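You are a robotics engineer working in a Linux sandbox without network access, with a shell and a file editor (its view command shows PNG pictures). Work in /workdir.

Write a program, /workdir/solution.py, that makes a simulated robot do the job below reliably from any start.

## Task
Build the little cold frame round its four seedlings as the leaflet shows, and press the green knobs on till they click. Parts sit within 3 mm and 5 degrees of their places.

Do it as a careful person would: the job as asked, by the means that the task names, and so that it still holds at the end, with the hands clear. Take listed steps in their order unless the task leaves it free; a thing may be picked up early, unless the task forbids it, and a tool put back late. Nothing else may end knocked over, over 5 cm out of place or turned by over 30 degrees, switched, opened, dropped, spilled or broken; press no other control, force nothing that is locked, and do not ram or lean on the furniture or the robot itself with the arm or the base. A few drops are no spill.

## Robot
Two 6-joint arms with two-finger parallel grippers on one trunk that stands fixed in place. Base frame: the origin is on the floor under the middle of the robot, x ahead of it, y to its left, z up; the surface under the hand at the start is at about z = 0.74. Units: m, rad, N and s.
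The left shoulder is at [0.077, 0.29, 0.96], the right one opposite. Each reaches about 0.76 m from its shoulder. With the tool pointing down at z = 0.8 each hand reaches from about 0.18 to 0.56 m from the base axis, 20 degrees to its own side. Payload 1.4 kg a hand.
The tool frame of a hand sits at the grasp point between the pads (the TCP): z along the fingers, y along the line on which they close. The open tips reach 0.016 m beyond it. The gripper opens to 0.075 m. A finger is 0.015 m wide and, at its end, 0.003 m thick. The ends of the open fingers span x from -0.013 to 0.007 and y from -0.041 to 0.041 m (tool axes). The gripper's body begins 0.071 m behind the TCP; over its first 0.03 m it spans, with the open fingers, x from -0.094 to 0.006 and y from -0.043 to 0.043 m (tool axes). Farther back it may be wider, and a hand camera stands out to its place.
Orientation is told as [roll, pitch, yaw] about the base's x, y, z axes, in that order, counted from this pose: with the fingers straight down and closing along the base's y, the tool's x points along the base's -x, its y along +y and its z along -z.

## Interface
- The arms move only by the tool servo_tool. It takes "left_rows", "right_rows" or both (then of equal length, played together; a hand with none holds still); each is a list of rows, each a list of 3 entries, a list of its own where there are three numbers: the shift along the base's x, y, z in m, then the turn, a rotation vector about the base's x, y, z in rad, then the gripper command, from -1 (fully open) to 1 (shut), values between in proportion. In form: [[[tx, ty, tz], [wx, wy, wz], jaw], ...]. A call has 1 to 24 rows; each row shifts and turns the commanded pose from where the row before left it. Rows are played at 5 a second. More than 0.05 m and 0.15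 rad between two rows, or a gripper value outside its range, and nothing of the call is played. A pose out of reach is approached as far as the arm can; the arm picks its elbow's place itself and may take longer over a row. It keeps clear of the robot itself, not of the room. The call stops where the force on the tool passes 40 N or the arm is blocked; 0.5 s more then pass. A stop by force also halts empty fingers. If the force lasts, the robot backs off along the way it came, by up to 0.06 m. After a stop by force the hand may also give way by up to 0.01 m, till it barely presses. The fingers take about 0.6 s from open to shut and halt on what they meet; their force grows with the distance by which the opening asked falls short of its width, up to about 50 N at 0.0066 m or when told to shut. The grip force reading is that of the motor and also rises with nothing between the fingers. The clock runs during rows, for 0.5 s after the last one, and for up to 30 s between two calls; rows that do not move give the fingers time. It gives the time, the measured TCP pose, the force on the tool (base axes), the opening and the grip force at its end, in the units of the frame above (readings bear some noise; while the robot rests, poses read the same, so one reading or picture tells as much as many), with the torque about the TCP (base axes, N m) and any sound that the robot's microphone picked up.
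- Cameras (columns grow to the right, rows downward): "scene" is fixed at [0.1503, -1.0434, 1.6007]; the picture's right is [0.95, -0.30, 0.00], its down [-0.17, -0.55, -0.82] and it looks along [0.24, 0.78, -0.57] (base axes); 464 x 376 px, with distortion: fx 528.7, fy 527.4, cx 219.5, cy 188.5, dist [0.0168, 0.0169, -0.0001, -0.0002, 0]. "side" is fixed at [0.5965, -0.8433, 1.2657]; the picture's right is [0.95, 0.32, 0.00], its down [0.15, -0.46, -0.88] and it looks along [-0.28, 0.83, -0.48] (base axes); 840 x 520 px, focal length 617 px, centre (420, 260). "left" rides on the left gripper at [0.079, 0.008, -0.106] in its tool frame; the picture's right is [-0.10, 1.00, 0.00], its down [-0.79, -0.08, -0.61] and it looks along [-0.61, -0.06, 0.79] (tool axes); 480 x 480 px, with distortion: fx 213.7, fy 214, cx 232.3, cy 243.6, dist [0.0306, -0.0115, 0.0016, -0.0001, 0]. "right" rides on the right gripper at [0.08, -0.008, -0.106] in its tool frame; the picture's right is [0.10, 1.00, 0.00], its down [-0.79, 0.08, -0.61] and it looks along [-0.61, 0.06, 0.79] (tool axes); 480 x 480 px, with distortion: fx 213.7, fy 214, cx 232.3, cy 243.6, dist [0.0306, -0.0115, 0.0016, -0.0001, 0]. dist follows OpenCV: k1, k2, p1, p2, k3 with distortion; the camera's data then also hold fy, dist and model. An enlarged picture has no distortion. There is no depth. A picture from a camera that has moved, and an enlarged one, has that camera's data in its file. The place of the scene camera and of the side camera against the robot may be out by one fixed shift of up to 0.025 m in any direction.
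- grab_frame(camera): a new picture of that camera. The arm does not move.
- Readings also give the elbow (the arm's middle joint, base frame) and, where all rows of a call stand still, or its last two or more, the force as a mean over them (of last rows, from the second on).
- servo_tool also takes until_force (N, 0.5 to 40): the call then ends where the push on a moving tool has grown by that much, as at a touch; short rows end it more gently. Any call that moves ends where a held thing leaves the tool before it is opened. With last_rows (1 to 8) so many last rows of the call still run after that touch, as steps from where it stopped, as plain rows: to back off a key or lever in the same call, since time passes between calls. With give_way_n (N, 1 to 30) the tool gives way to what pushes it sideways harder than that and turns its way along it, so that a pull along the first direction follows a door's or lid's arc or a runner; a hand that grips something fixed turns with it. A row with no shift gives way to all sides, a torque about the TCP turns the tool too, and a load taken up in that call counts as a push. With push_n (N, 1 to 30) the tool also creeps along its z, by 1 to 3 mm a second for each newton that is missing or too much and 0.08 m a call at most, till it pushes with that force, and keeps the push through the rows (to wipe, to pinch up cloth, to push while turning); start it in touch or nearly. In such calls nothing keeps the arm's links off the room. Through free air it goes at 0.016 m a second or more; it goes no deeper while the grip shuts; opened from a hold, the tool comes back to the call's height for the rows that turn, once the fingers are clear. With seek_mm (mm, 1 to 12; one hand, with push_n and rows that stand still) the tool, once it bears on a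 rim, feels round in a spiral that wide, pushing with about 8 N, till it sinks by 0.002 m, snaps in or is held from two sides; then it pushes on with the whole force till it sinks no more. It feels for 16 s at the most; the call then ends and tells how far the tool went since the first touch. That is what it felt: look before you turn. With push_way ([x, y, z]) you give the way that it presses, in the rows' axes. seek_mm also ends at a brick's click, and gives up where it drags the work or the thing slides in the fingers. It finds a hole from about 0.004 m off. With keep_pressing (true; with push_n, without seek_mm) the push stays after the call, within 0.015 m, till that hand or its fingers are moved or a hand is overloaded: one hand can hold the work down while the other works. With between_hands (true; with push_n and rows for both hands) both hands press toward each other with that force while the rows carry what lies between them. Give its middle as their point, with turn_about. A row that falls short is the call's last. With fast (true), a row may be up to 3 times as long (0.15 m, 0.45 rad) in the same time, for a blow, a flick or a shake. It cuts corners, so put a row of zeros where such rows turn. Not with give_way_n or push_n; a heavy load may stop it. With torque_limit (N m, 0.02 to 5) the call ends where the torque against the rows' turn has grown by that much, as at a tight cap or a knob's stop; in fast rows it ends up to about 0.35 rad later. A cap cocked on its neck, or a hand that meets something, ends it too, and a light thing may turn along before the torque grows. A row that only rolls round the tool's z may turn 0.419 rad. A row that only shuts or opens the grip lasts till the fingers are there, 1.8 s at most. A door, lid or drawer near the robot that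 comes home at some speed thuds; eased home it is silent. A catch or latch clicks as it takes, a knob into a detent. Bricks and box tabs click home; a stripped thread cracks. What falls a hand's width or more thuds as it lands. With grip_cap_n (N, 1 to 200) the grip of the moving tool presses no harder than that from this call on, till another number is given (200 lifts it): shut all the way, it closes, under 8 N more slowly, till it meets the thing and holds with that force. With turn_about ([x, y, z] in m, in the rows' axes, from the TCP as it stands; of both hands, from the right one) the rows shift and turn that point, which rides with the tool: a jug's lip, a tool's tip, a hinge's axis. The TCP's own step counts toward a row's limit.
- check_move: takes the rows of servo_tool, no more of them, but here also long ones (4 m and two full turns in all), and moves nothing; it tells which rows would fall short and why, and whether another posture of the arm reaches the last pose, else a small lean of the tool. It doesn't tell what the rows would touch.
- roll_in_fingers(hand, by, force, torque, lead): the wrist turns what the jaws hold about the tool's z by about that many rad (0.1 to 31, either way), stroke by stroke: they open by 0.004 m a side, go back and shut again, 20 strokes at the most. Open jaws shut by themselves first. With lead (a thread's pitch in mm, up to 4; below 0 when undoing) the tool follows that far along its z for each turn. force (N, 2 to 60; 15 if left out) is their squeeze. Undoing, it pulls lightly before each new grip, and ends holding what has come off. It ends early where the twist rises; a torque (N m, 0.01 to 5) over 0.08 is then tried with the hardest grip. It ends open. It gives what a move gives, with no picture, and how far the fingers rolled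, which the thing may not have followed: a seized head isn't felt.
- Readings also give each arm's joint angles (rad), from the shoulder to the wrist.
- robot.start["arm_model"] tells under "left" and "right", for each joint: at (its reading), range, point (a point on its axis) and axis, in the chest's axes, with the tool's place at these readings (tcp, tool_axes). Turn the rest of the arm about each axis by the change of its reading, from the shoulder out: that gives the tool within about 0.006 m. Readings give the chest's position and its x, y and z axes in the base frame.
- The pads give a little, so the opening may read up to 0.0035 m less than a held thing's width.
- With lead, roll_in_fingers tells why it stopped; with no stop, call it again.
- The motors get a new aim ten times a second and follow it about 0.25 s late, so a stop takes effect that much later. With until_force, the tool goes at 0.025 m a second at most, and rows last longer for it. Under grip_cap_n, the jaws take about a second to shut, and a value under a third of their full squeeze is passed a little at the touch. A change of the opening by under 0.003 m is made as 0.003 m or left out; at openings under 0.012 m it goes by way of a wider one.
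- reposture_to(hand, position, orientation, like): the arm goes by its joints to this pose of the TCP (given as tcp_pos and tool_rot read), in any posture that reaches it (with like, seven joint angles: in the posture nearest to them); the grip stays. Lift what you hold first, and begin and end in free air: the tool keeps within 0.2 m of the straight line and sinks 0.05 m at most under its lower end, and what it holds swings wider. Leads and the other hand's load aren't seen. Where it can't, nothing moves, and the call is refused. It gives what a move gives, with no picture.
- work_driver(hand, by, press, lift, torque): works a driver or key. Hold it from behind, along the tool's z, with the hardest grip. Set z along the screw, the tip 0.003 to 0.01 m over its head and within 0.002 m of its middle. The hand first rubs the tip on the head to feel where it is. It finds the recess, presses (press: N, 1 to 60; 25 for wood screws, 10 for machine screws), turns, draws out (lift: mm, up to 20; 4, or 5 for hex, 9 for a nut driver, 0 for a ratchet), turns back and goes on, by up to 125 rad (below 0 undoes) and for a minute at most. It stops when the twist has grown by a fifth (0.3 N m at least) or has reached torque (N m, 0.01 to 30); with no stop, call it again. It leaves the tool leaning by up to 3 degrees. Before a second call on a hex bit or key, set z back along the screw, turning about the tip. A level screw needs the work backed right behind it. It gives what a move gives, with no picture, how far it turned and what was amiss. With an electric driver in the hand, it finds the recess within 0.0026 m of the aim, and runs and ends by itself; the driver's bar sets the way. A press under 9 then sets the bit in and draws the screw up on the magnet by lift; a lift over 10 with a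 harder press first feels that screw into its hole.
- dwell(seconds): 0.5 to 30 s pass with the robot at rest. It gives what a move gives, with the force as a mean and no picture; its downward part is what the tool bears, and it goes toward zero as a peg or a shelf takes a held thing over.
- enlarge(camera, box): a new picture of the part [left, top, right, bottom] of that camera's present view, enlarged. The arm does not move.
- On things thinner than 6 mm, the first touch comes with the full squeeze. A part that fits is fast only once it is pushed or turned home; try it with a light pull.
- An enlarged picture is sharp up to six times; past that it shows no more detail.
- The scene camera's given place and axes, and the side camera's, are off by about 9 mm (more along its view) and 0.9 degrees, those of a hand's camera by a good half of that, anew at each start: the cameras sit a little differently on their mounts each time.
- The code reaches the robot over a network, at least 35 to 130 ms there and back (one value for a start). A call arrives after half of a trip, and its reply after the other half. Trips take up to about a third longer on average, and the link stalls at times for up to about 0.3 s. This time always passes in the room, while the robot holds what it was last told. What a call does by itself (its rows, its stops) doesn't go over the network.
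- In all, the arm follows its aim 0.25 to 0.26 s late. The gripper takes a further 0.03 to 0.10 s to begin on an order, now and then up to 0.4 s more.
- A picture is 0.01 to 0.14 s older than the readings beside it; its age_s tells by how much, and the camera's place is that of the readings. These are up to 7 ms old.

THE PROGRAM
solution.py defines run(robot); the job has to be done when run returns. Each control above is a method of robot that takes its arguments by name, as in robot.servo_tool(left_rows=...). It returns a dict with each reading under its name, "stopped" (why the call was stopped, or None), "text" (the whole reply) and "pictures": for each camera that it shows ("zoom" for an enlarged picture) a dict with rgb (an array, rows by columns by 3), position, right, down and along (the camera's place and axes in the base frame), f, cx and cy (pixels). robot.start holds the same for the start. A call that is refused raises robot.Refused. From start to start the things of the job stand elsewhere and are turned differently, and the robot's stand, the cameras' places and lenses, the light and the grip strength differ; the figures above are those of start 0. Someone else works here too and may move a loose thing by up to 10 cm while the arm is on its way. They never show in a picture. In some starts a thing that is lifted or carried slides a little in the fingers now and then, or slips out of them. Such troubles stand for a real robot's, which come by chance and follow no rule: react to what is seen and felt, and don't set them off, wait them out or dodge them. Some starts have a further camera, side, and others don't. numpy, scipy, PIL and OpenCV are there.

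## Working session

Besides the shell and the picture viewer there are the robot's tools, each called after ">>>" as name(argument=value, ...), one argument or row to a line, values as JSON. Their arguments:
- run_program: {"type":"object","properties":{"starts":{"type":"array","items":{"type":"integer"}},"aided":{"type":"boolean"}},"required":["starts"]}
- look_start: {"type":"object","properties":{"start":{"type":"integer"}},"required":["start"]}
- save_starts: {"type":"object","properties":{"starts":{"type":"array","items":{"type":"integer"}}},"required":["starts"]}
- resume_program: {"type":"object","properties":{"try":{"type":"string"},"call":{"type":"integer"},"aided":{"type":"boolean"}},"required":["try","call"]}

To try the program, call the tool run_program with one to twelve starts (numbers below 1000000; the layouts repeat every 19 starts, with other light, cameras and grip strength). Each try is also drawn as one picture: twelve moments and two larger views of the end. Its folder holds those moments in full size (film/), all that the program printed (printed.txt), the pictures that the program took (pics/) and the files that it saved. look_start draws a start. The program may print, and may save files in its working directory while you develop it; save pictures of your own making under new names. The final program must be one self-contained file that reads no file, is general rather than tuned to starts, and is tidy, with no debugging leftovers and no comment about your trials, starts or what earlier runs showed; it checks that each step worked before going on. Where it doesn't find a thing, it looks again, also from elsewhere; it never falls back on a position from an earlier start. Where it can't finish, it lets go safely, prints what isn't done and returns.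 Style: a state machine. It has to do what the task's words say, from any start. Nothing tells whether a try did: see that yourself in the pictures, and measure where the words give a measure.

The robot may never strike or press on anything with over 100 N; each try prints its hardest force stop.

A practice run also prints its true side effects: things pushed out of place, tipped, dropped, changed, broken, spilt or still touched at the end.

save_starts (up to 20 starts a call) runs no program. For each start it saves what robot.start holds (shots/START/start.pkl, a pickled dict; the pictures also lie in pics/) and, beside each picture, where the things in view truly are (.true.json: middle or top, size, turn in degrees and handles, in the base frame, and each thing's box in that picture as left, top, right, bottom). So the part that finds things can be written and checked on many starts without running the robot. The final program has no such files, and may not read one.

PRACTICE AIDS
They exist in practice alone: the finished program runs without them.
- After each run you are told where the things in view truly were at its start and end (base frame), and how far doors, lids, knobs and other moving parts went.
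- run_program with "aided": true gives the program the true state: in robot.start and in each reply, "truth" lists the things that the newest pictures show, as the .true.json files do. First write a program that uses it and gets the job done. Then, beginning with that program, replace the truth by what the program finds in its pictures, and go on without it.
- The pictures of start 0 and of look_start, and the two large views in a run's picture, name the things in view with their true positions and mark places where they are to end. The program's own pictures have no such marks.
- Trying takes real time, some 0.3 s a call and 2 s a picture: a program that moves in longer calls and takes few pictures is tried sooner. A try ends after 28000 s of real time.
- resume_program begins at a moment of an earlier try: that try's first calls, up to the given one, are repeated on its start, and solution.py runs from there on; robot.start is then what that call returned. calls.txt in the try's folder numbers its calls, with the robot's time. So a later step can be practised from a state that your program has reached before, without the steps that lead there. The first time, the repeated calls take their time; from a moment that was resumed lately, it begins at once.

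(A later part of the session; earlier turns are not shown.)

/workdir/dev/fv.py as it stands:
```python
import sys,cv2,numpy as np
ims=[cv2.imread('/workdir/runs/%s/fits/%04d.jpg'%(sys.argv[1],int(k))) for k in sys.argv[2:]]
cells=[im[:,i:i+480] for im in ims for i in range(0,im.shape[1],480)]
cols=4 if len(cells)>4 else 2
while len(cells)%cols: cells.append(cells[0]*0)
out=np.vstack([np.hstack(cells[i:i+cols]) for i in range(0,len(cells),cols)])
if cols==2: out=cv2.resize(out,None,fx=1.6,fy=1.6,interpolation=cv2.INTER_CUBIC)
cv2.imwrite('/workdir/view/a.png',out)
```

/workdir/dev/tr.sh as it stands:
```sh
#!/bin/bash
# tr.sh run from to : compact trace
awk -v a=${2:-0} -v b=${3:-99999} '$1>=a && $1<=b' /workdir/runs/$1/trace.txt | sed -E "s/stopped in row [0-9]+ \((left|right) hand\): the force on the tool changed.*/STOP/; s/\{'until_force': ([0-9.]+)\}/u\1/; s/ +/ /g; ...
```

```bash
cd /workdir; python dev/fv.py 021_start18 152 153 169 173; cat src/b_shapes.py
```

```text
from a_geometry import *

# ----------------------------------------------------------------------------
# Shapes. They are written down in millimetres.
# ----------------------------------------------------------------------------

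ANY, PINE, PALE, GREEN, BLACK = (0, 0, 0), (1, 1, 0), (0, 0, 1), (-1, 0, 0), (-1, -1, -1)


def block(x, y, z):
    """Corners of a box; each argument is a half size or a range."""
    return grid(*[(-a, a) if np.isscalar(a) else a for a in (x, y, z)])


def ring(radius, z, x=0.0, y=0.0, count=12):
    angle = np.arange(count) * 2 * np.pi / count
    return np.stack([x + radius * np.cos(angle), y + radius * np.sin(angle), z + 0 * angle], 1)


def drum(*profile, x=0.0, count=12):
    return np.vstack([ring(radius, z, x, count=count) for z, radius in profile])


def oblong(half_x, half_y, z, x=0.0, y=0.0):
    return np.array([(x + a * half_x, y + b * half_y, z) for a, b in ((-1, -1), (1, -1), (1, 1), (-1, 1))])


def line(start, end, tint=ANY, spacing=4.0):
    """Edge samples: place, direction, and the colour that grows toward the left of the edge."""
    start, end = np.array(start, float), np.array(end, float)
    length = norm(end - start)
    count = max(1, round(length / spacing))
    along = 0.5 + ((np.arange(count) + 0.5) / count - 0.5) * max(0.0, 1 - 1 / length)
    places = (start + along[:, None] * (end - start)) * MM
    return np.hstack([places, np.tile(np.r_[unit(end - start), tint], (count, 1))])


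def outline(corners, tint=ANY, spacing=4.0):
    return np.vstack([line(a, b, tint, spacing) for a, b in zip(corners, np.roll(corners, -1, 0))])


def circle(radius, z, x=0.0, y=0.0, tint=ANY, count=24):
    along = np.cross((0, 0, 1), ring(1, 0, count=count))
    return np.hstack([ring(radius, z, x, y, count) * MM, along, np.tile(tint, (count, 1))])


def uprights(corners, height, spacing=4.0):
    return np.vstack([line(corner, corner + np.array([0, 0, height]), ANY, spacing) for corner in corners])


def skin(corners, spacing):
    """Points spread over the surface of a convex solid."""
    points = []
    for triangle in corners[ConvexHull(corners).simplices]:
        count = int(norm(triangle - np.roll(triangle, 1, 0)).max() / spacing * 1.5) + 1
        shares = grid(range(count + 1), range(count + 1))
        shares = shares[shares.sum(1) <= count] / count
        points.append(triangle[0] + shares @ (triangle[1:] - triangle[0]))
    points = np.vstack([corners] + points)
    kept = np.unique(np.round(points / spacing), axis=0, return_index=True)[1]
    return points[np.union1d(kept, np.arange(len(corners)))]


class Shape:
    """Convex solids for collisions and shadows, edges for fitting, colour marks for searching.

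    cones: (z0, r0, z1, r1) and heads: (profile, tint), both round the z axis, give edges that depend on the eye.
    marks: (colour map, weight, points); symmetry: the turn that leaves the look unchanged, 0 for any.
    """

    def __init__(self, solids, edges=(), cones=(), heads=(), marks=(), symmetry=np.pi, spacing=10.0):
        self.solids = [np.array(corners, float) * MM for corners in solids]
        faces = [np.unique(ConvexHull(corners).equations.round(6), axis=0) for corners in self.solids]
        self.planes = np.stack([np.resize(f, (max(map(len, faces)), 4)) for f in faces])
        self.skin = np.vstack([skin(corners, spacing * MM) for corners in self.solids])
        self.centre = (self.skin.min(0) + self.skin.max(0)) / 2
        self.radius = norm(self.skin - self.centre).max()
        self.edges = np.vstack([np.zeros((0, 9)), *edges])
        self.cones = np.array(cones) * MM
        self.heads = [(drum(*profile, count=36), tint) for profile, tint in heads]
        self.marks = [(name, weight, np.array(points, float) * MM) for name, weight, points in marks]
        self.symmetry, self.opaque = symmetry, self

    def edges_from(self, eye):
        edges = [self.edges]
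        for z0, r0, z1, r1 in self.cones:
            share, side = grid(np.linspace(0.1, 0.9, max(3, int((z1 - z0) / 0.0025))), (-1, 1)).T
            z, radius, slope = z0 + share * (z1 - z0), r0 + share * (r1 - r0), (r0 - r1) / (z1 - z0)
            cosine = (radius + slope * (z - eye[2])) / (norm(eye[:2]) + 1e-6)
            angle = np.arctan2(eye[1], eye[0]) + side * np.arccos(cosine.clip(-1, 1))
            places = np.stack([radius * np.cos(angle), radius * np.sin(angle), z], 1)
            along = unit(np.cross(np.stack([np.cos(angle), np.sin(angle), slope + 0 * z], 1), places - eye))
            edges.append(np.hstack([places, along, 0 * along])[abs(cosine) < 0.95])
        for points, tint in self.heads:
            rays = points * MM - eye
            forward = unit(rays.mean(0))
            across = unit(np.cross(forward, (0.01, 0.02, 1)))
            rim = points[ConvexHull(rays @ np.c_[np.cross(forward, across), across] / (rays @ forward)[:, None]).vertices]
            edges.append(outline(rim, tint, 1.8))
        return np.vstack(edges)

    def distance(self, points):
        """Distance of points in the shape's frame from it; too small off the corners, below 0 inside."""
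        return (self.planes[..., :3] @ points.T + self.planes[..., 3:]).max(1).min(0)

    def hides(self, points, eye, margin):
        """Which points the shape, grown by the margin, hides from the eye."""
        normals, offsets = self.planes[..., :3], self.planes[..., 3] - margin
        height = np.einsum('nk,spk->nsp', points, normals) + offsets
        rate = normals @ eye + offsets - height
        crossing = -height / np.where(rate == 0, 1e-12, rate)
        enter = np.where(rate < 0, crossing, 0).max(-1).clip(0, None)
        leave = np.where(rate >= 0, crossing, 1).min(-1).clip(None, 1)
        return (enter < leave).any(-1)


CORNERS = [(95, 65), (-95, 65), (-95, -65), (95, -65)]
WELLS = [(42, 30), (-42, 30), (-42, -30), (42, -30)]
POST_HOLES = [-84, -28, 28, 84]
PANE_SLOTS = [-60, -20, 20, 60]
BOARD, POST_HEIGHT, PEG_TOP, TENON, FRAME_HEIGHT, PANE_HEIGHT = 22.0, 92.0, 119.0, 15.0, 16.0, 91.0
WELL_DEPTH, SLOT_FLOOR, SLOT_TOP, LEDGE = 10.0, 6.0, 24.0, 10.3


def border(half_x, half_y, z):
    return outline(oblong(half_x, half_y, z), spacing=25)[:, :3] / MM


def base_shape():
    """The origin is in the middle of the top face."""
    edges = [outline(oblong(115, 85, 0), PINE)]
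    edges += [outline(oblong(7.3, 7.3, 0, x, y)[::-1], PINE, 2.5) for x, y in CORNERS]
    edges += [circle(19.4, 0, x, y) for x, y in WELLS]
    marks = [('pine', 1, border(105, 75, 0)), ('pine', -1, border(130, 100, 0))]
    return Shape([block(115, 85, (-BOARD, 0))], edges, marks=marks, spacing=15)


def pot_shape():
    edges = [circle(23, 46, count=36), circle(20.9, 46, count=36), circle(17, 0, count=36)]
    marks = [('leaf', 1, ring(4, 62, count=4)), ('dark', 0.5, ring(12, 41, count=6)), ('dark', 0.3, ring(8, 14, count=4))]
    solids = [drum((0, 17), (46, 23)), drum((52, 3), (62, 17), (72, 10))]
    return Shape(solids, edges, cones=[(0, 17, 46, 23)], marks=marks, symmetry=0, spacing=8)


def post_shape():
    """The origin is at the shoulder; the grooves face +x and +y."""
    section = np.array([(-11, -11), (11, -11), (11, -2.65), (6, -2.65), (6, 2.65), (11, 2.65), (11, 11),
                        (2.65, 11), (2.65, 6), (-2.65, 6), (-2.65, 11), (-11, 11)])
    foot = np.c_[section, np.zeros(12)]
    edges = [outline(foot + (0, 0, POST_HEIGHT), ANY, 2), uprights(foot[[0, 1, 2, 5, 6, 7, 10, 11]], POST_HEIGHT, 6)]
    edges += [line(foot[k], foot[(k + 1) % 12], ANY, 2) for k in (0, 1, 5, 6, 10, 11)]
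    edges += [outline(oblong(7, 7, 2 - TENON), ANY, 2), uprights(oblong(7, 7, 2 - TENON), TENON - 2, 2)]
    solids = [block(11, 11, (0, POST_HEIGHT)), block(7, 7, (2 - TENON, 0)),
              drum((POST_HEIGHT, 4), (PEG_TOP - 2, 4), (PEG_TOP, 2))]
    return Shape(solids, edges, cones=[(POST_HEIGHT, 4, PEG_TOP - 2, 4)], symmetry=2 * np.pi, spacing=7)


def pane_shape(length):
    """The origin is in the middle of the lower edge, which runs along x. Only the two strips and the ribs are opaque."""
    strips, ribs = [(3, 9), (83, 89)], np.linspace(-1, 1, round(length / 10)) * (length / 2 - 3)
    edges = [uprights(oblong(0.35, 1.7, 10, x), 72, 18) for x in ribs]
    for low, high in strips:
        for z in (low, high):
            corners = oblong(length / 2, 2.1, z)
            edges += [line(corners[k], corners[(k + 1) % 4], ANY, 1.2 if k % 2 else 6) for k in range(4)]
        edges.append(uprights(oblong(length / 2, 2.1, low), high - low, 2))
    shape = Shape([block(length / 2, 2.1, (0, PANE_HEIGHT))], edges, spacing=8)
    shape.opaque = Shape([block(length / 2, 2.1, strip) for strip in strips]
                         + [block((x - 0.35, x + 0.35), 1.7, (9, 83)) for x in ribs])
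    return shape


def frame_shape():
    edges = [outline(oblong(110, 80, FRAME_HEIGHT), PALE), outline(oblong(110, 80, 0), ANY, 6), uprights(oblong(110, 80, 0), FRAME_HEIGHT, 2)]
    edges += [circle(4.6, FRAME_HEIGHT, x, y, BLACK, 12) for x, y in CORNERS]
    edges += [outline(oblong(36.5, 52, FRAME_HEIGHT, x)) for x in (-44.5, 44.5)]
    rails = [(110, (-80, -52)), (110, (52, 80)), ((-110, -81), 52), ((81, 110), 52), (8, 52)]
    solids = [block(x, y, (0, FRAME_HEIGHT)) for x, y in rails]
    solids += [block(x, y, (0, 10.3)) for x, y in [(81, (-52, -47)), (81, (47, 52)), ((-81, -76), 47), ((76, 81), 47), (13, 47)]]
    marks = [('pale', 1, np.vstack([border(100, 70, 16), grid([0], (-30, 0, 30), [16])])),
             ('pale', -0.5, border(126, 96, 8)), ('pale', -0.5, grid((-45, 45), (-20, 0, 20), [5]))]
    return Shape(solids, edges, marks=marks, spacing=12)


def knob_shape():
    head = [(9, 9), (12, 10.4), (16, 11), (20.3, 10), (24, 6.4), (25, 0.5)]
    marks = [('knob', 1, np.vstack([ring(4, 16, count=4), [(0, 0, 8)]])), ('knob', -1, ring(24, 14, count=8))]
    return Shape([drum((0, 9), (9, 9)), drum(*head)], [circle(9, 0, count=36)], [(0, 9, 9, 9)], [(head, GREEN)], marks, symmetry=0, spacing=6)


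def lid_shape():
    edges = [outline(oblong(35.5, 51, 4), PALE, 3), outline(oblong(29.2, 44.7, 4)[::-1], PALE, 3)]
    marks = [('pale', 1, border(31, 46.5, 4)), ('pale', -0.7, border(44, 60, 2)), ('pale', -0.3, [(0, 0, 26)])]
    solids = [block(35.5, 51, (0, 4)), drum((4, 5), (20, 5)), drum((20, 8), (25, 10), (31, 6))]
    return Shape(solids, edges, marks=marks)


def post_rack_shape():
    """The posts stand in a row along y."""
    edges = [outline(oblong(28, 110, BOARD)), outline(oblong(28, 110, 0), BLACK)]
    marks = [('pale', 1, grid([0], POST_HOLES, (45, 75, 105))), ('dark', 0.7, border(21, 103, BOARD)),
             ('pale', -0.3, grid([0], (-120, -56, 0, 56, 120), [105]))]
    return Shape([block(28, 110, (0, BOARD))], edges, marks=marks, spacing=15)


def pane_rack_shape():
    """The slots run along x; the long panes stand toward +y."""
    edges = [outline(oblong(55, 75, SLOT_TOP)), outline(oblong(55, 75, 0), BLACK), uprights(oblong(55, 75, 0), SLOT_TOP)]
    edges += [line((-55, y + side, SLOT_TOP), (55, y + side, SLOT_TOP), ANY, 8) for y in PANE_SLOTS for side in (-2.65, 2.65)]
    panes = np.vstack([grid(np.linspace(-1, 1, 4) * (80 if y > 0 else 50), [y], (30, 90)) for y in PANE_SLOTS])
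    marks = [('pale', 1, panes), ('pale', -0.7, np.vstack([border(105, 85, 90), grid((-80, 80), [-55], (30, 90))])),
             ('dark', 0.3, border(50, 70, 12))]
    return Shape([block(55, 75, (0, SLOT_TOP))], edges, marks=marks, symmetry=2 * np.pi, spacing=15)


def leaflet_shape():
    """The origin is in the middle of the lower edge; the sheet leans back toward +x."""
    def on_sheet(points):
        return carry(turn('y', -60 * DEG), np.array(points, float))

    sheet = on_sheet(oblong(148, 208, 0, x=148))
    marks = [('pale', 1, on_sheet(grid((20, 60, 130), (-195, -100, 0, 100, 195), [0]))),
             ('pale', -0.5, grid((-25, -10), (-180, -90, 0, 90, 180), [0])),
             ('pale', -0.3, on_sheet(grid((10, 30), (-235, 235), [0])))]
    return Shape([np.vstack([sheet, oblong(90, 208, 0, x=90)])], [outline(sheet, ANY, 10)], marks=marks,
                 symmetry=2 * np.pi, spacing=60)


SHAPES = {'base': base_shape(), 'pot': pot_shape(), 'post': post_shape(), 'long pane': pane_shape(177),
          'short pane': pane_shape(117), 'frame': frame_shape(), 'knob': knob_shape(), 'lid': lid_shape(),
          'post rack': post_rack_shape(), 'pane rack': pane_rack_shape(), 'leaflet': leaflet_shape()}


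class Node:
    """Has a pose, and may ride on a parent node at an offset."""

    def __init__(self, offset, parent=None):
        self.offset, self.parent = offset, parent

    @property
    def pose(self):
        return self.offset if self.parent is None else self.parent.pose @ self.offset

    def ride(self, parent):
        self.offset, self.parent = self.pose if parent is None else inverse(parent.pose) @ self.pose, parent

    def rides_on(self, node):
        return self is node or (self.parent is not None and self.parent.rides_on(node))


class Thing(Node):
    def __init__(self, kind, offset, parent=None, shape=None):
        super().__init__(offset, parent)
        self.kind, self.shape = kind, shape or SHAPES[kind]

    def middle(self):
        return carry(self.pose, self.shape.centre[None])[0]

    def corners(self):
        return carry(self.pose, np.vstack(self.shape.solids))

    def hides(self, points, eye):
        inward = inverse(self.pose)
        return self.shape.opaque.hides(carry(inward, points), carry(inward, eye[None])[0], 0.5 * MM)


def clearance(movers, things, table=True, enough=0.04):
    """For each of the movers' stacked poses the least distance from the table and the things, exact up to enough."""
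    least, boxes = enough, [(thing, thing.corners().min(0) - enough, thing.corners().max(0) + enough) for thing in things]
    for mover in movers:
        poses = mover.pose.reshape(-1, 4, 4)
        points = poses[:, :3, :3] @ mover.shape.skin.T + poses[:, :3, 3:]
        lows, highs = points.min(2), points.max(2)
        least = np.minimum(least, lows[:, 2] - TABLE * table)
        for thing, low, high in boxes:
            close = np.flatnonzero(((highs > low) & (lows < high)).all(1))
            if len(close):
                rows, columns = np.nonzero(((points[close] > low[:, None]) & (points[close] < high[:, None])).all(1))
                inside = carry(inverse(thing.pose), points[close[rows], :, columns])
                np.minimum.at(least, close[rows], thing.shape.distance(inside))
    return least
```

View /workdir/view/a.png

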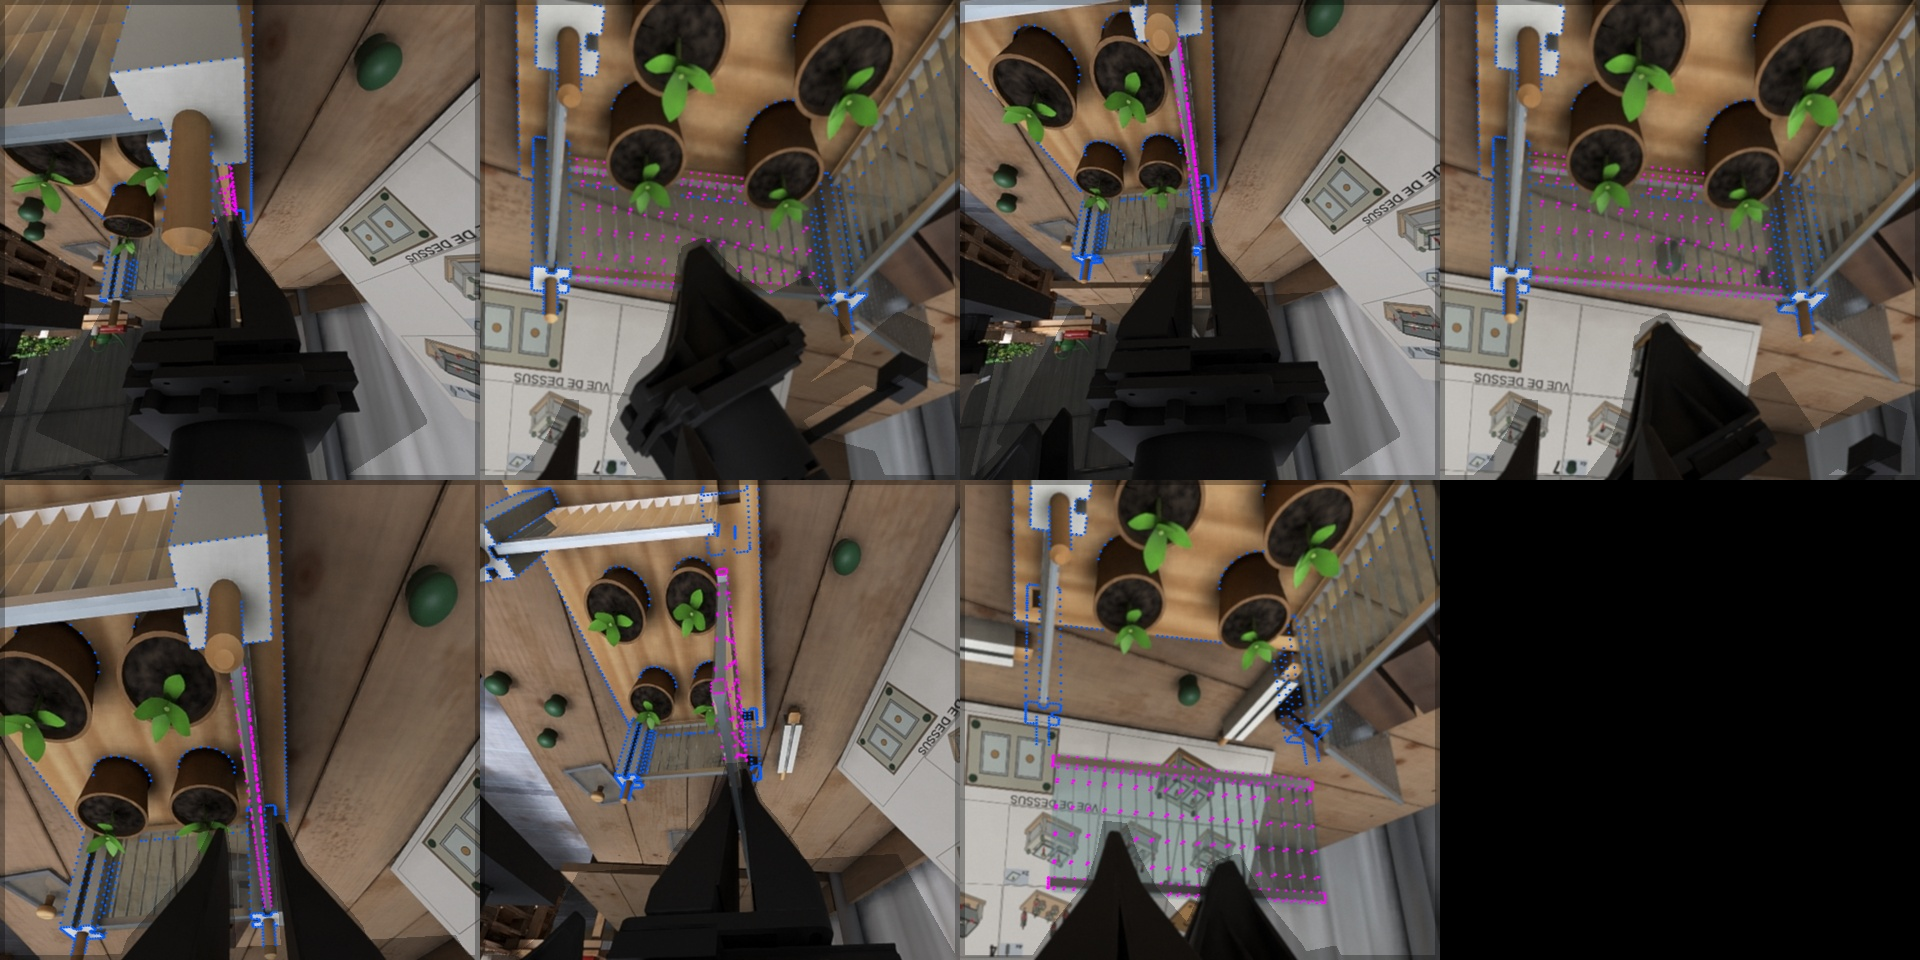

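```bash
cd /workdir; grep -E "calibrate|STATE grasp|TROUBLE" runs/021_start23/trace.txt | sed -E "s/ +/ /g" | cut -c1-140 | head -44; W=170 bash dev/tr.sh 021_start23 895 1016 | grep -v -E "check_rack|find_again| u10 " | head -90
```

```text
 20 23.2 calibrate [1.1 1.1 1. 1. ]
 29 36.4 calibrate [1.1 1.1 1. 1.1 0.5 0.3]
 39 49.6 calibrate [1.1 1.1 1. 1.1 0.9 0.7 0.7 1.3 1.2 0.6 1. ]
 40 54.2 TROUBLE the arms are not calibrated
 48 61.9 calibrate [0.6 0.6]
 58 74.8 calibrate [1.4 2.6 3.5 1.1 1.6 1.5 1. ]
 60 77.5 calibrate [1.6 2.7 3.5 1. 1.4 1.5 1.2 1.8]
 69 91.8 calibrate [1.6 2.7 3.5 1. 1.4 1.6 1.2 1.8 0.8 0.9]
 79 104.2 calibrate [1.6 2.7 3.5 1. 1.4 1.6 1.2 1.8 0.8 1.6 0.9 1.3 1. 1.9 1.4]
 81 107.4 calibrate [1.6 2.6 3.5 1. 1.4 1.6 1.2 1.8 0.9 1.7 1. 1.3 1. 1.8 1.4 1. ]
 104 145.5 STATE grasp right base [491.65 -54.85 762. ] to [449. -55. 762.] tilt 20
 117 158.4 STATE grasp left knob [306.13 -31.19 740. ] to [270. 90. 740.] tilt 0
 136 184.9 STATE grasp right pot [ 288.93 -170.13 740. ] to [493. -88. 752.] tilt 20
 161 212.4 STATE grasp right pot [ 417.68 -435.65 740. ] to [504. -30. 752.] tilt 20
 195 249.1 STATE grasp right pot [ 473.27 -279.07 740. ] to [421. -18. 752.] tilt 40
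 227 282.3 STATE grasp right pot [ 595.72 -503.6 740. ] to [411. -76. 752.] tilt 30
 259 314.3 STATE grasp right post [ 540.04 -203.52 763.06] to [562. -4. 762.] tilt 40
 297 347.7 STATE grasp right post [ 540.19 -257.99 762.74] to [ 353. -103. 762.] tilt 10
 325 376.7 STATE grasp right post [ 541.23 -313.52 762.68] to [374. 24. 762.] tilt 20
 362 415.3 STATE grasp right post [ 542.62 -369.93 762.6 ] to [ 541. -132. 762.] tilt 30
 405 449.8 STATE grasp left short pane [481.68 272.47 744.81] to [489. 248. 745.] tilt 20
 418 465.8 STATE grasp left short pane [491.39 250.16 744.61] to [364. -40. 762.] tilt 20
 459 503.4 STATE grasp right short pane [365.12 -39.44 760.36] to [552. -70. 762.] tilt 50
 517 553.1 STATE grasp left short pane [524.16 268.17 744.64] to [375. -33. 762.] tilt 20
 603 617.1 STATE grasp left long pane [559.96 286.36 744.88] to [ 454. -116. 762.] tilt 40
 642 652.7 STATE grasp left long pane [594.82 305.19 745.12] to [481. 12. 762.] tilt 30
 698 697.6 STATE grasp left frame [365.56 254.18 740. ] to [468. -52. 854.] tilt 40
 732 727.3 STATE grasp right knob [270.02 89.41 737.78] to [364. -97. 870.] tilt 20
 808 787.7 STATE grasp left knob [516.11 77.82 740. ] to [574. -8. 870.] tilt 40
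 857 835.3 STATE grasp left knob [528.02 146.72 740. ] to [391. 32. 871.] tilt 20
 914 887.4 TROUBLE the knob does not click
 955 932.1 STATE grasp left knob [528.42 148.52 737.45] to [385. 31. 871.] tilt 30
1012 981.3 TROUBLE the knob does not click
1014 982.3 TROUBLE the knob can not be brought to its place as it is held
1046 1010.4 TROUBLE the knob does not click
1048 1011.4 TROUBLE the knob can not be brought to its place as it is held
1078 1040.3 TROUBLE the knob does not click
1080 1041.2 TROUBLE the knob can not be brought to its place as it is held
1107 1063.5 TROUBLE the knob does not click
1109 1064.4 TROUBLE the knob can not be brought to its place as it is held
1133 1085.4 TROUBLE the knob does not click
896 fit 213 measure knob [0.54 0.73 0.4 0. ] frame 0.5/0.0 hand 1.2/0.3 hand 0.4/0.1 knob 0.1/0.6
896 off [-0.49 0.08 13.9 ] [-0.22 -0.36 -0.03] miss 0.5
897 l 1 rows u8 at [386.6, 15.3, 904.4] F [0.0, -0.4, 0.6] w 20.2 g 50.9 
898 l 1 rows u8 at [386.4, 15.4, 895.7] F [1.4, 0.0, 3.5] w 20.2 g 51.1 
900 fit 214 measure knob [0.42 0.72 0.62 0. ] frame 0.9/0.0 hand 0.7/0.5 hand 0.5/0.5 knob 0.4/1.9
900 off [-1.3 0.64 -1.31] [-0.87 -1.48 -0.03] miss 1.4
900 STATE press
901 l 3 rows {} at [386.6, 15.7, 895.2] F [0.6, 0.3, 7.6] w 20.2 g 51.1 
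902 l 3 rows {} at [386.2, 15.5, 894.4] F [-0.5, 2.1, 8.7] w 20.2 g 51.2 
903 l 3 rows {} at [387.1, 16.3, 893.8] F [-1.9, 1.3, 13.0] w 20.2 g 50.8 
904 l 3 rows {} at [384.6, 17.7, 891.3] F [-0.1, 2.7, 15.7] w 20.2 g 51.2 
905 l 3 rows {} at [385.0, 18.1, 890.7] F [-1.4, 1.4, 23.6] w 20.2 g 50.6 
906 l 3 rows {} at [385.2, 17.8, 890.2] F [-1.5, 3.0, 24.3] w 20.2 g 51.3 
907 l 3 rows {} at [384.4, 17.5, 888.4] F [-1.3, 2.7, 28.3] w 20.2 g 51.0 
908 l 3 rows {} at [385.0, 17.9, 885.3] F [-3.4, 3.6, 28.8] w 20.2 g 50.8 
909 l 3 rows {} at [384.0, 17.8, 881.7] F [-2.3, 4.2, 29.8] w 20.2 g 51.2 
910 l 3 rows {} at [384.4, 17.6, 880.9] F [-3.0, 4.7, 33.7] w 20.2 g 51.3 
911 l 4 rows {} at [385.9, 16.2, 884.2] F [-2.9, 4.8, 29.8] w 20.2 g 51.0 
912 l 4 rows {} at [387.3, 15.7, 889.0] F [-3.5, 4.4, 23.1] w 20.2 g 51.2 
913 l 4 rows {} at [389.3, 13.1, 890.6] F [-4.6, 5.2, 10.4] w 20.2 g 50.7 
914 l 3 rows {} at [406.9, -6.4, 895.2] F [-0.3, -0.2, 0.5] w 20.2 g 51.6 
914 TROUBLE the knob does not click
914 STATE recover
915 STATE carry
916 fit 215 carry knob [0.67] knob 2.7/1.8
917 STATE insert
918 fit 216 measure knob [0.6] knob 1.1/2.9
918 off [ 1.92 -1.51 72.61] [-2.36 1.23 -0.17] miss 2.4
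923 fit 217 measure knob [0.5] knob 2.1/0.8
923 off [-1.2 0.04 0.25] [ 0.81 -0.3 0.15] miss 1.2
928 fit 218 measure knob [0.43] knob 0.3/1.3
928 off [-1.43 0.4 2.81] [ 1.33 0.22 -0.03] miss 1.5
929 l 1 rows u8 at [536.0, 138.4, 765.8] F [0.1, 0.0, 1.0] w 20.2 g 51.2 
930 fit 219 measure knob [0.56] knob 1.3/0.5
930 off [-0.23 -0.78 -0.81] [ 1.61 -0.29 0.1 ] miss 0.8
930 STATE release
931 l 1 rows {} at [536.2, 138.4, 765.9] F [-0.2, 0.1, 0.8] w 28.1 g 0.0 
932 STATE verify
933 fit 220 measure knob [0.78] hand 2.3/0.2 knob 2.1/1.7
933 off [ 0.02 -0.57 -2.03] [ 1.33 -0.98 0. ] miss 0.6
933 STATE choose
933 STATE survey
955 STATE choose
955 STATE grasp left knob [528.42 148.52 737.45] to [385. 31. 871.] tilt 30
957 fit 233 sight knob [0.67] hand 0.3/0.5 knob 4.7/0.3
958 l 4 rows u12 at [536.2, 140.4, 770.1] F [-0.4, 0.3, 1.1] w 38.2 g 0.0 
959 l 1 rows u12 at [534.9, 140.1, 768.9] F [0.4, 0.2, 0.7] w 38.2 g 0.2 
960 fit 234 sight knob [0.66] hand 2.0/0.6 knob 1.1/0.0
961 l 1 rows u12 at [530.9, 138.5, 767.9] F [2.0, -1.0, -0.8] w 38.2 g 0.1 
962 l 1 rows u12 at [531.2, 138.6, 768.3] F [1.7, 0.7, -1.2] w 38.2 g 0.1 
963 l 1 rows u12 at [532.2, 137.0, 769.1] F [-0.8, 1.1, -0.2] w 38.2 g 0.1 
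964 fit 235 sight knob [0.66] hand 2.5/0.6 knob 0.9/0.0
965 l 1 rows {'grip_cap_n': 200} at [533.0, 136.1, 770.4] F [0.0, 0.6, 0.1] w 20.2 g 51.1 
966 STATE carry
967 fit 236 carry knob [0.56] knob 1.2/1.0
969 STATE insert
971 fit 237 measure knob [0.52 0.68 0.4 0.45] frame 4.0/0.0 hand 0.7/0.5 hand 1.6/0.4 knob 3.0/5.1
971 off [-5.64 2.37 38.6 ] [3.66 3.44 0.5 ] miss 6.1
977 fit 238 measure knob [0.4 0.74 0.37 0.53] frame 0.9/0.1 hand 1.3/0.4 hand 0.8/0.1 knob 2.4/0.6
977 off [ 2.31 -4.59 12.91] [-0.82 0.05 -0.43] miss 5.1
982 fit 239 measure knob [0.45 0.74 0.38 0.5 ] frame 0.5/0.1 hand 0.9/0.3 hand 0.7/0.1 knob 1.1/0.2
982 off [ 1.45 -0.61 14.04] [-0.12 -0.15 0.21] miss 1.6
985 fit 240 measure knob [0.48 0.76 0.3 0.48] frame 0.5/0.0 hand 0.8/0.4 hand 0.5/0.1 knob 2.0/1.6
985 off [-2.14 2.58 15.95] [1.54 1.32 0.16] miss 3.4
990 fit 241 measure knob [0.45 0.76 0.36 0.51] frame 0.2/0.1 hand 0.6/0.4 hand 0.3/0.0 knob 0.9/0.4
990 off [ 1.77 -0.77 13.4 ] [ 0.33 -0.33 0.02] miss 1.9
994 fit 242 measure knob [0.49 0.75 0.41 0.52] frame 0.4/0.0 hand 0.6/0.3 hand 0.7/0.3 knob 1.6/1.5
994 off [ 1.4 -1.74 13.5 ] [-1.05 -1.43 -0.05] miss 2.2
998 fit 243 measure knob [0.4 0.76 0.37 0.48] frame 0.3/0.0 hand 1.4/0.3 hand 0.3/0.2 knob 0.4/0.5
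998 off [-0.33 -0.87 16.36] [-0.26 -0.59 -0.09] miss 0.9
999 l 1 rows u8 at [384.1, 21.1, 907.8] F [-0.1, 0.2, 0.9] w 20.2 g 51.4 
1000 l 1 rows u8 at [384.4, 22.2, 899.9] F [-0.2, 0.2, 1.5] w 20.2 g 50.9 
1002 fit 244 measure knob [0.49 0.75 0.37 0.58] frame 0.6/0.0 hand 1.2/0.4 hand 0.3/0.2 knob 1.0/1.8
1002 off [-1.23 1.22 -1.63] [-1.26 -1.26 0.25] miss 1.7
1002 STATE press
1003 l 4 rows {} at [383.2, 20.5, 898.8] F [-0.6, 1.9, 4.1] w 20.2 g 50.8 
1004 l 4 rows {} at [384.4, 20.2, 897.1] F [-0.9, 2.2, 10.8] w 20.2 g 50.3 
1005 l 4 rows {} at [384.9, 20.3, 896.4] F [-2.3, 2.8, 15.7] w 20.2 g 51.1 
1006 l 4 rows {} at [385.0, 20.6, 895.0] F [-3.3, 3.9, 21.4] w 20.2 g 50.6 
1007 l 3 rows {} at [384.7, 21.0, 892.0] F [-4.4, 4.8, 22.1] w 20.2 g 51.4 
1008 l 4 rows {} at [383.6, 22.5, 889.8] F [-3.8, 4.7, 24.0] w 20.2 g 50.5 
1009 l 4 rows {} at [382.0, 22.7, 885.6] F [-6.4, 5.0, 29.0] w 20.2 g 50.9 
1010 l 3 rows {} at [381.8, 21.9, 882.6] F [-4.9, 5.9, 30.8] w 20.2 g 51.2 
1011 l 3 rows {} at [393.4, 14.8, 893.7] F [-1.7, 1.6, 10.5] w 20.2 g 50.8 stopped in row 3 (left hand): the force on the tool passed its limit at 42 ['stops so far: 1, t
1012 l 5 rows {} at [392.0, 15.7, 896.1] F [0.1, -1.2, 0.1] w 20.2 g 50.8 ['stops so far: 1, the hardest at 42 N', ('stops so far', '1, the hardest at 42 N')]
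1012 TROUBLE the knob does not click
1012 STATE recover
1013 l 2 rows {} at [389.6, 17.4, 928.3] F [0.9, 0.7, -1.1] w 20.2 g 51.1 ['stops so far: 1, the hardest at 42 N', ('stops so far', '1, the hardest at 42 N')]
1013 STATE carry
1014 fit 245 carry knob [0.51] knob 5.3/4.7
```

```bash
cd /workdir; W=170 bash dev/tr.sh 021_start23 405 602 | grep -v -E "check_rack|find_again| u10 " | cut -c1-135 | head -120
```

```text
405 fit 94 measure post [0.84 0.96 0. 0. 0.82] base 0.4/0.1 hand 0.2/0.1 hand 0.7/0.4 post 0.6/0.3
405 off [0.6 0.05 0.02] [-0.12 -0.2 0.14] miss 0.7
405 STATE choose
405 STATE grasp left short pane [481.68 272.47 744.81] to [489. 248. 745.] tilt 20
407 fit 95 sight short pane [0.68 0.69] pane 2.1/0.1 hand 1.1/0.1 short 0.3/0.3
408 l 3 rows u12 at [487.9, 263.3, 830.6] F [-0.6, -0.1, 0.0] w 19.8 g 0.1 
409 l 1 rows u12 at [489.0, 262.5, 828.1] F [2.4, -0.8, -0.4] w 19.8 g 0.0 
410 l 1 rows u12 at [491.7, 262.7, 830.0] F [1.6, 0.4, 0.6] w 19.8 g 0.1 
411 l 1 rows u12 at [490.1, 262.3, 829.3] F [-0.7, -0.1, -0.6] w 19.8 g 0.0 
412 fit 96 sight short pane [0.67 0.7 ] pane 0.6/0.0 hand 0.7/0.1 short 0.1/0.1
413 l 1 rows {'grip_cap_n': 200} at [491.7, 262.2, 830.9] F [-1.2, -0.1, -0.1] w 3.2 g 51.1 
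413 STATE slide
415 l 1 rows {} at [498.1, 236.6, 829.4] F [1.8, 0.7, 0.4] w 20.2 g 0.1 
418 STATE choose
418 STATE grasp left short pane [491.39 250.16 744.61] to [364. -40. 762.] tilt 20
420 fit 103 sight short pane [0.61 0.8 ] pane 3.0/0.3 hand 1.7/0.2 short 0.3/0.2
421 l 3 rows u12 at [499.2, 236.3, 831.7] F [-2.0, 0.0, 0.6] w 20.2 g 0.1 
422 fit 104 sight short pane [0.57 0.77] pane 0.7/0.0 hand 0.5/0.2 short 0.1/0.1
423 l 1 rows {'grip_cap_n': 200} at [499.2, 235.8, 831.9] F [-0.7, 0.8, 0.0] w 3.2 g 51.3 
424 STATE carry
425 fit 105 carry short pane [0.66] short 0.4/0.2
428 STATE insert
430 fit 106 measure short pane [0.61 0.92 0.72 0.77 0.78 0.47] base 0.4/0.0 hand 0.7/0.2 hand 0.2/0.2 short 0.4/0.1
430 off [ -1.39 0.18 128.94] [-0.59 -0.38 -0.48] miss 1.9
436 fit 107 measure short pane [0.6 0.92 0.77 0.77 0.79 0.47] base 0.3/0.1 hand 0.9/0.2 hand 0.2/0.1 short 0.1/0.1
436 off [ -0.66 0.6 123.51] [0.11 0.31 0.11] miss 1.0
442 fit 108 measure short pane [0.61 0.91 0.74 0.77 0.72 0.55] base 0.1/0.0 hand 0.9/0.1 hand 0.2/0.1 short 0.7/0.3
442 off [ 1.76 -0.17 96.14] [-0.05 -0.31 0.31] miss 2.1
445 fit 109 measure short pane [0.62 0.92 0.73 0.78 0.74 0.52] base 0.3/0.0 hand 1.3/0.2 hand 0.3/0.0 short 0.1/0.1
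445 off [ 1.15 0.37 95.43] [ 0.04 -0.19 0.33] miss 1.5
451 fit 110 measure short pane [0.63 0.92 0.7 0.78 0.76 0.42] base 0.4/0.1 hand 0.8/0.2 hand 0.3/0.0 short 0.1/0.1
451 off [ 0.1 0.42 93.92] [ 0.05 -0.01 -0.16] miss 0.5
452 l 1 rows u8 at [362.5, -55.4, 935.2] F [1.3, -1.3, 0.9] w 3.2 g 51.3 
453 l 4 rows u8 at [361.9, -56.1, 848.4] F [0.5, 0.6, 1.6] w 3.2 g 50.9 
455 fit 111 measure short pane [0.66 0.86 0.77 0.65 0.65 0. ] base 0.2/0.1 hand 1.5/0.4 hand 0.7/0.1 short 0.4/0.4
455 off [-0.19 0.44 0.06] [ 0. -0.04 -0.15] miss 0.6
455 STATE release
456 l 1 rows {} at [361.7, -55.7, 846.3] F [-0.3, 0.7, -0.3] w 10.1 g 0.1 
457 STATE verify
459 fit 112 measure short pane [0.69 0.85 0.74 0.65 0.72 0.3 ] base 0.4/0.0 hand 1.2/0.3 hand 0.2/0.1 short 2.3/1.3
459 off [ 1.04 1.01 -1.76] [-0.4 0.97 -0.8 ] miss 2.1
459 STATE choose
459 STATE grasp right short pane [365.12 -39.44 760.36] to [552. -70. 762.] tilt 50
462 fit 113 sight short pane [0.62 0.08 0. 0.74 0.61 0. ] base 0.8/0.1 hand 0.3/0.3 short 1.5/1.2
463 r 3 rows u12 at [376.1, -23.5, 841.0] F [-0.1, 0.3, 1.4] w 20.5 g 0.0 
464 r 1 rows u12 at [374.4, -25.0, 839.3] F [0.9, 0.3, 0.3] w 20.5 g 0.0 
465 r 1 rows u12 at [374.4, -25.0, 839.4] F [-0.2, -0.7, 0.4] w 20.5 g 0.0 
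466 r 1 rows u12 at [374.2, -26.0, 839.6] F [1.2, 0.9, -0.8] w 20.5 g 0.2 
467 fit 114 sight short pane [0. 0.26 0. 0. 0.34 0. ] base 0.4/0.1 hand 0.6/0.4 short 0.0/0.0
468 r 1 rows u12 at [374.9, -23.6, 842.4] F [-0.1, -0.2, -0.4] w 20.5 g 0.1 
469 r 1 rows u12 at [374.9, -24.0, 842.4] F [0.3, 0.0, 0.2] w 20.5 g 0.1 
470 r 1 rows u12 at [374.6, -23.9, 841.9] F [1.2, -0.2, 0.0] w 20.5 g 0.0 
471 r 1 rows u12 at [373.2, -24.8, 840.7] F [-0.7, 0.6, -1.0] w 20.5 g 0.0 
472 fit 115 sight short pane [0. 0.24 0. 0. 0.39 0. ] base 0.9/0.0 hand 0.5/0.5 short 0.0/0.0
473 r 1 rows u12 at [374.9, -24.2, 841.8] F [1.1, 0.4, -0.6] w 20.5 g 0.1 
474 r 1 rows u12 at [373.6, -23.8, 841.4] F [1.3, 0.7, 0.5] w 20.5 g 0.0 
475 fit 116 sight short pane [0. 0.22 0. 0. 0.38 0. ] base 0.5/0.1 hand 0.4/0.4 short 0.0/0.0
476 r 1 rows {'grip_cap_n': 200} at [373.8, -24.0, 841.1] F [0.6, 1.1, -1.2] w 2.9 g 51.1 
477 STATE carry
478 fit 117 carry short pane [0.21] short 3.1/1.0
480 STATE insert
482 fit 118 measure short pane [0.56 0.81 0.9 0.1 0. 0.66] base 7.8/2.4 hand 3.7/0.5 hand 3.0/0.6 short 4.5/0.5
482 off [ -3.59 -5.22 126.09] [-0.42 -0.45 2. ] miss 7.5
488 fit 119 measure short pane [0.62 0.93 0.91 0.11 0. 0.79] base 1.3/0.4 hand 0.9/0.3 hand 2.1/0.4 short 3.5/0.7
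488 off [ -5.34 2.69 128.27] [0.64 0.54 0.82] miss 6.8
493 fit 120 measure short pane [0.62 0.94 0.91 0.12 0. 0.81] base 0.4/0.1 hand 0.4/0.1 hand 1.4/0.3 short 0.7/0.3
493 off [ 0.36 -0.47 125.98] [-0.18 -0.25 0.03] miss 0.6
499 fit 121 measure short pane [0.66 0.9 0.88 0.1 0. 0.8 ] base 0.8/0.1 hand 0.8/0.1 hand 1.4/0.4 short 0.9/0.3
499 off [ 2.24 0.82 98. ] [-0.17 -0.42 -0.52] miss 2.9
504 fit 122 measure short pane [0.64 0.91 0.88 0.06 0. 0.8 ] base 1.3/0.0 hand 1.5/0.1 hand 2.3/0.5 short 0.2/0.4
504 off [-1.13 2.17 95.4 ] [ 0.1 0.19 -0.14] miss 2.5
509 fit 123 measure short pane [0.65 0.88 0.89 0.03 0. 0.81] base 0.3/0.0 hand 0.4/0.0 hand 1.2/0.3 short 0.5/0.4
509 off [ 0.1 -0.65 93.08] [ 0.15 0.08 -0.03] miss 0.7
510 r 1 rows u8 at [569.7, -61.4, 927.4] F [2.9, 0.8, -0.1] w 2.9 g 51.3 
511 r 3 rows u8 at [569.9, -60.1, 841.8] F [0.2, -0.6, 2.5] w 2.9 g 51.3 
513 fit 124 measure short pane [0.73 0.9 0.84 0.05 0. 0.84] base 0.8/0.0 hand 0.7/0.1 hand 1.7/0.3 short 0.4/0.2
513 off [-0.32 0.08 0.33] [ 0.72 -0.53 0.31] miss 0.6
513 STATE release
514 r 1 rows {} at [569.6, -60.2, 841.3] F [0.8, 0.1, 0.4] w 10.1 g 0.1 
515 STATE verify
517 fit 125 measure short pane [0.7 0.85 0.8 0.04 0. 0.77] base 0.6/0.1 hand 0.5/0.1 hand 1.1/0.3 short 2.3/1.0
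517 off [ 0.77 -0.99 -1.92] [0.56 0.7 0.37] miss 1.6
517 STATE choose
517 STATE grasp left short pane [524.16 268.17 744.64] to [375. -33. 762.] tilt 20
519 fit 126 sight short pane [0.64 0.81] pane 0.6/0.0 hand 0.7/0.2 short 0.4/0.3
520 l 3 rows u12 at [532.6, 259.5, 830.8] F [-1.1, 0.1, 0.0] w 20.2 g 0.1 
521 l 1 rows u12 at [532.8, 258.6, 830.0] F [-0.1, 0.0, 1.1] w 20.2 g 0.2 
522 l 1 rows u12 at [535.0, 258.3, 831.1] F [-1.5, 0.1, 0.7] w 20.2 g 0.1 
523 l 1 rows u12 at [533.6, 259.0, 829.0] F [1.8, -0.7, -0.1] w 20.2 g 0.1 
524 fit 127 sight short pane [0.68 0.78] pane 0.4/0.0 hand 1.1/0.2 short 0.3/0.5
525 l 1 rows u12 at [535.0, 259.4, 832.0] F [1.5, 0.1, -0.6] w 20.2 g 0.1 
526 l 1 rows u12 at [535.2, 259.8, 834.4] F [-1.2, 0.1, -0.4] w 20.2 g 0.0 
527 l 1 rows u12 at [535.1, 259.3, 834.3] F [0.2, -0.3, 0.2] w 20.2 g 0.0 
528 l 1 rows u12 at [532.3, 259.7, 832.2] F [2.6, -0.1, -1.1] w 20.2 g 0.0 
529 fit 128 sight short pane [0.68 0.8 ] pane 0.4/0.1 hand 2.4/0.3 short 0.3/0.2
530 l 1 rows {'grip_cap_n': 200} at [533.0, 260.1, 832.4] F [2.7, -0.3, 0.1] w 3.2 g 51.2 
531 STATE carry
532 fit 129 carry short pane [0.59] short 0.4/0.3
535 STATE insert
537 fit 130 measure short pane [0.6 0.88 0.76 0.09 0.73 0.49] base 0.2/0.2 hand 1.0/0.3 hand 0.7/0.2 short 0.5/0.1
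537 off [ 1.25 -2.26 125.7 ] [-0.31 -0.38 -0.47] miss 2.9
543 fit 131 measure short pane [0.6 0.89 0.76 0.14 0.72 0.59] base 0.5/0.0 hand 1.0/0.2 hand 0.3/0.0 short 0.7/0.1
543 off [ -2.28 0.73 123.83] [0.42 0.31 0.28] miss 2.7
549 fit 132 measure short pane [0.61 0.88 0.74 0.11 0.72 0.53] base 0.4/0.1 hand 1.2/0.3 hand 0.4/0.1 short 0.1/0.1
549 off [ -0.17 -0.5 125.36] [-0.05 -0.04 -0.33] miss 0.7
555 fit 133 measure short pane [0.6 0.87 0.71 0.06 0.67 0.56] base 0.4/0.0 hand 0.5/0.2 hand 0.3/0.1 short 0.4/0.2
555 off [ 2.3 0.06 96.02] [-0.16 -0.09 0.17] miss 2.5
561 fit 134 measure short pane [0.61 0.88 0.74 0.08 0.67 0.63] base 0.8/0.0 hand 2.0/0.2 hand 0.9/0.1 short 0.3/0.2
561 off [ 1.17 0.96 94.96] [0.03 0.08 0.49] miss 1.9
564 fit 135 measure short pane [0.62 0.87 0.7 0.07 0.65 0.59] base 0.5/0.1 hand 0.9/0.2 hand 0.4/0.0 short 0.3/0.1
564 off [ 0.16 -0.53 95.07] [-0.06 0.06 0.04] miss 0.6
565 l 1 rows u8 at [372.8, -49.8, 939.7] F [-1.3, 1.0, -0.4] w 3.2 g 50.9 STOP
567 fit 136 measure short pane [0.6 0.82 0.72 0.08 0.52 0.47] base 1.0/0.4 hand 0.6/0.4 hand 0.7/0.4 short 0.7/0.1
567 off [-0.9 -2.07 90.73] [-1.16 0.05 -0.41] miss 2.4
570 fit 137 measure short pane [0.61 0.85 0.74 0.07 0.66 0.53] base 0.1/0.2 hand 0.9/0.4 hand 0.2/0.1 short 0.5/0.1
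570 off [ 0.71 -2.92 97. ] [-1.1 -0.22 -0.22] miss 3.1
573 fit 138 measure short pane [0.62 0.9 0.7 0.08 0.67 0.52] base 0.2/0.3 hand 0.6/0.2 hand 0.5/0.2 short 0.6/0.1
573 off [-0.12 -0.59 95.23] [ 0.06 -0.11 -0.11] miss 0.6
574 l 1 rows u8 at [372.8, -49.3, 940.4] F [-2.2, 2.2, -0.7] w 3.2 g 50.9 STOP
576 fit 139 measure short pane [0.61 0.89 0.74 0.07 0.67 0.57] base 0.4/0.1 hand 0.6/0.2 hand 0.8/0.1 short 1.1/0.2
```

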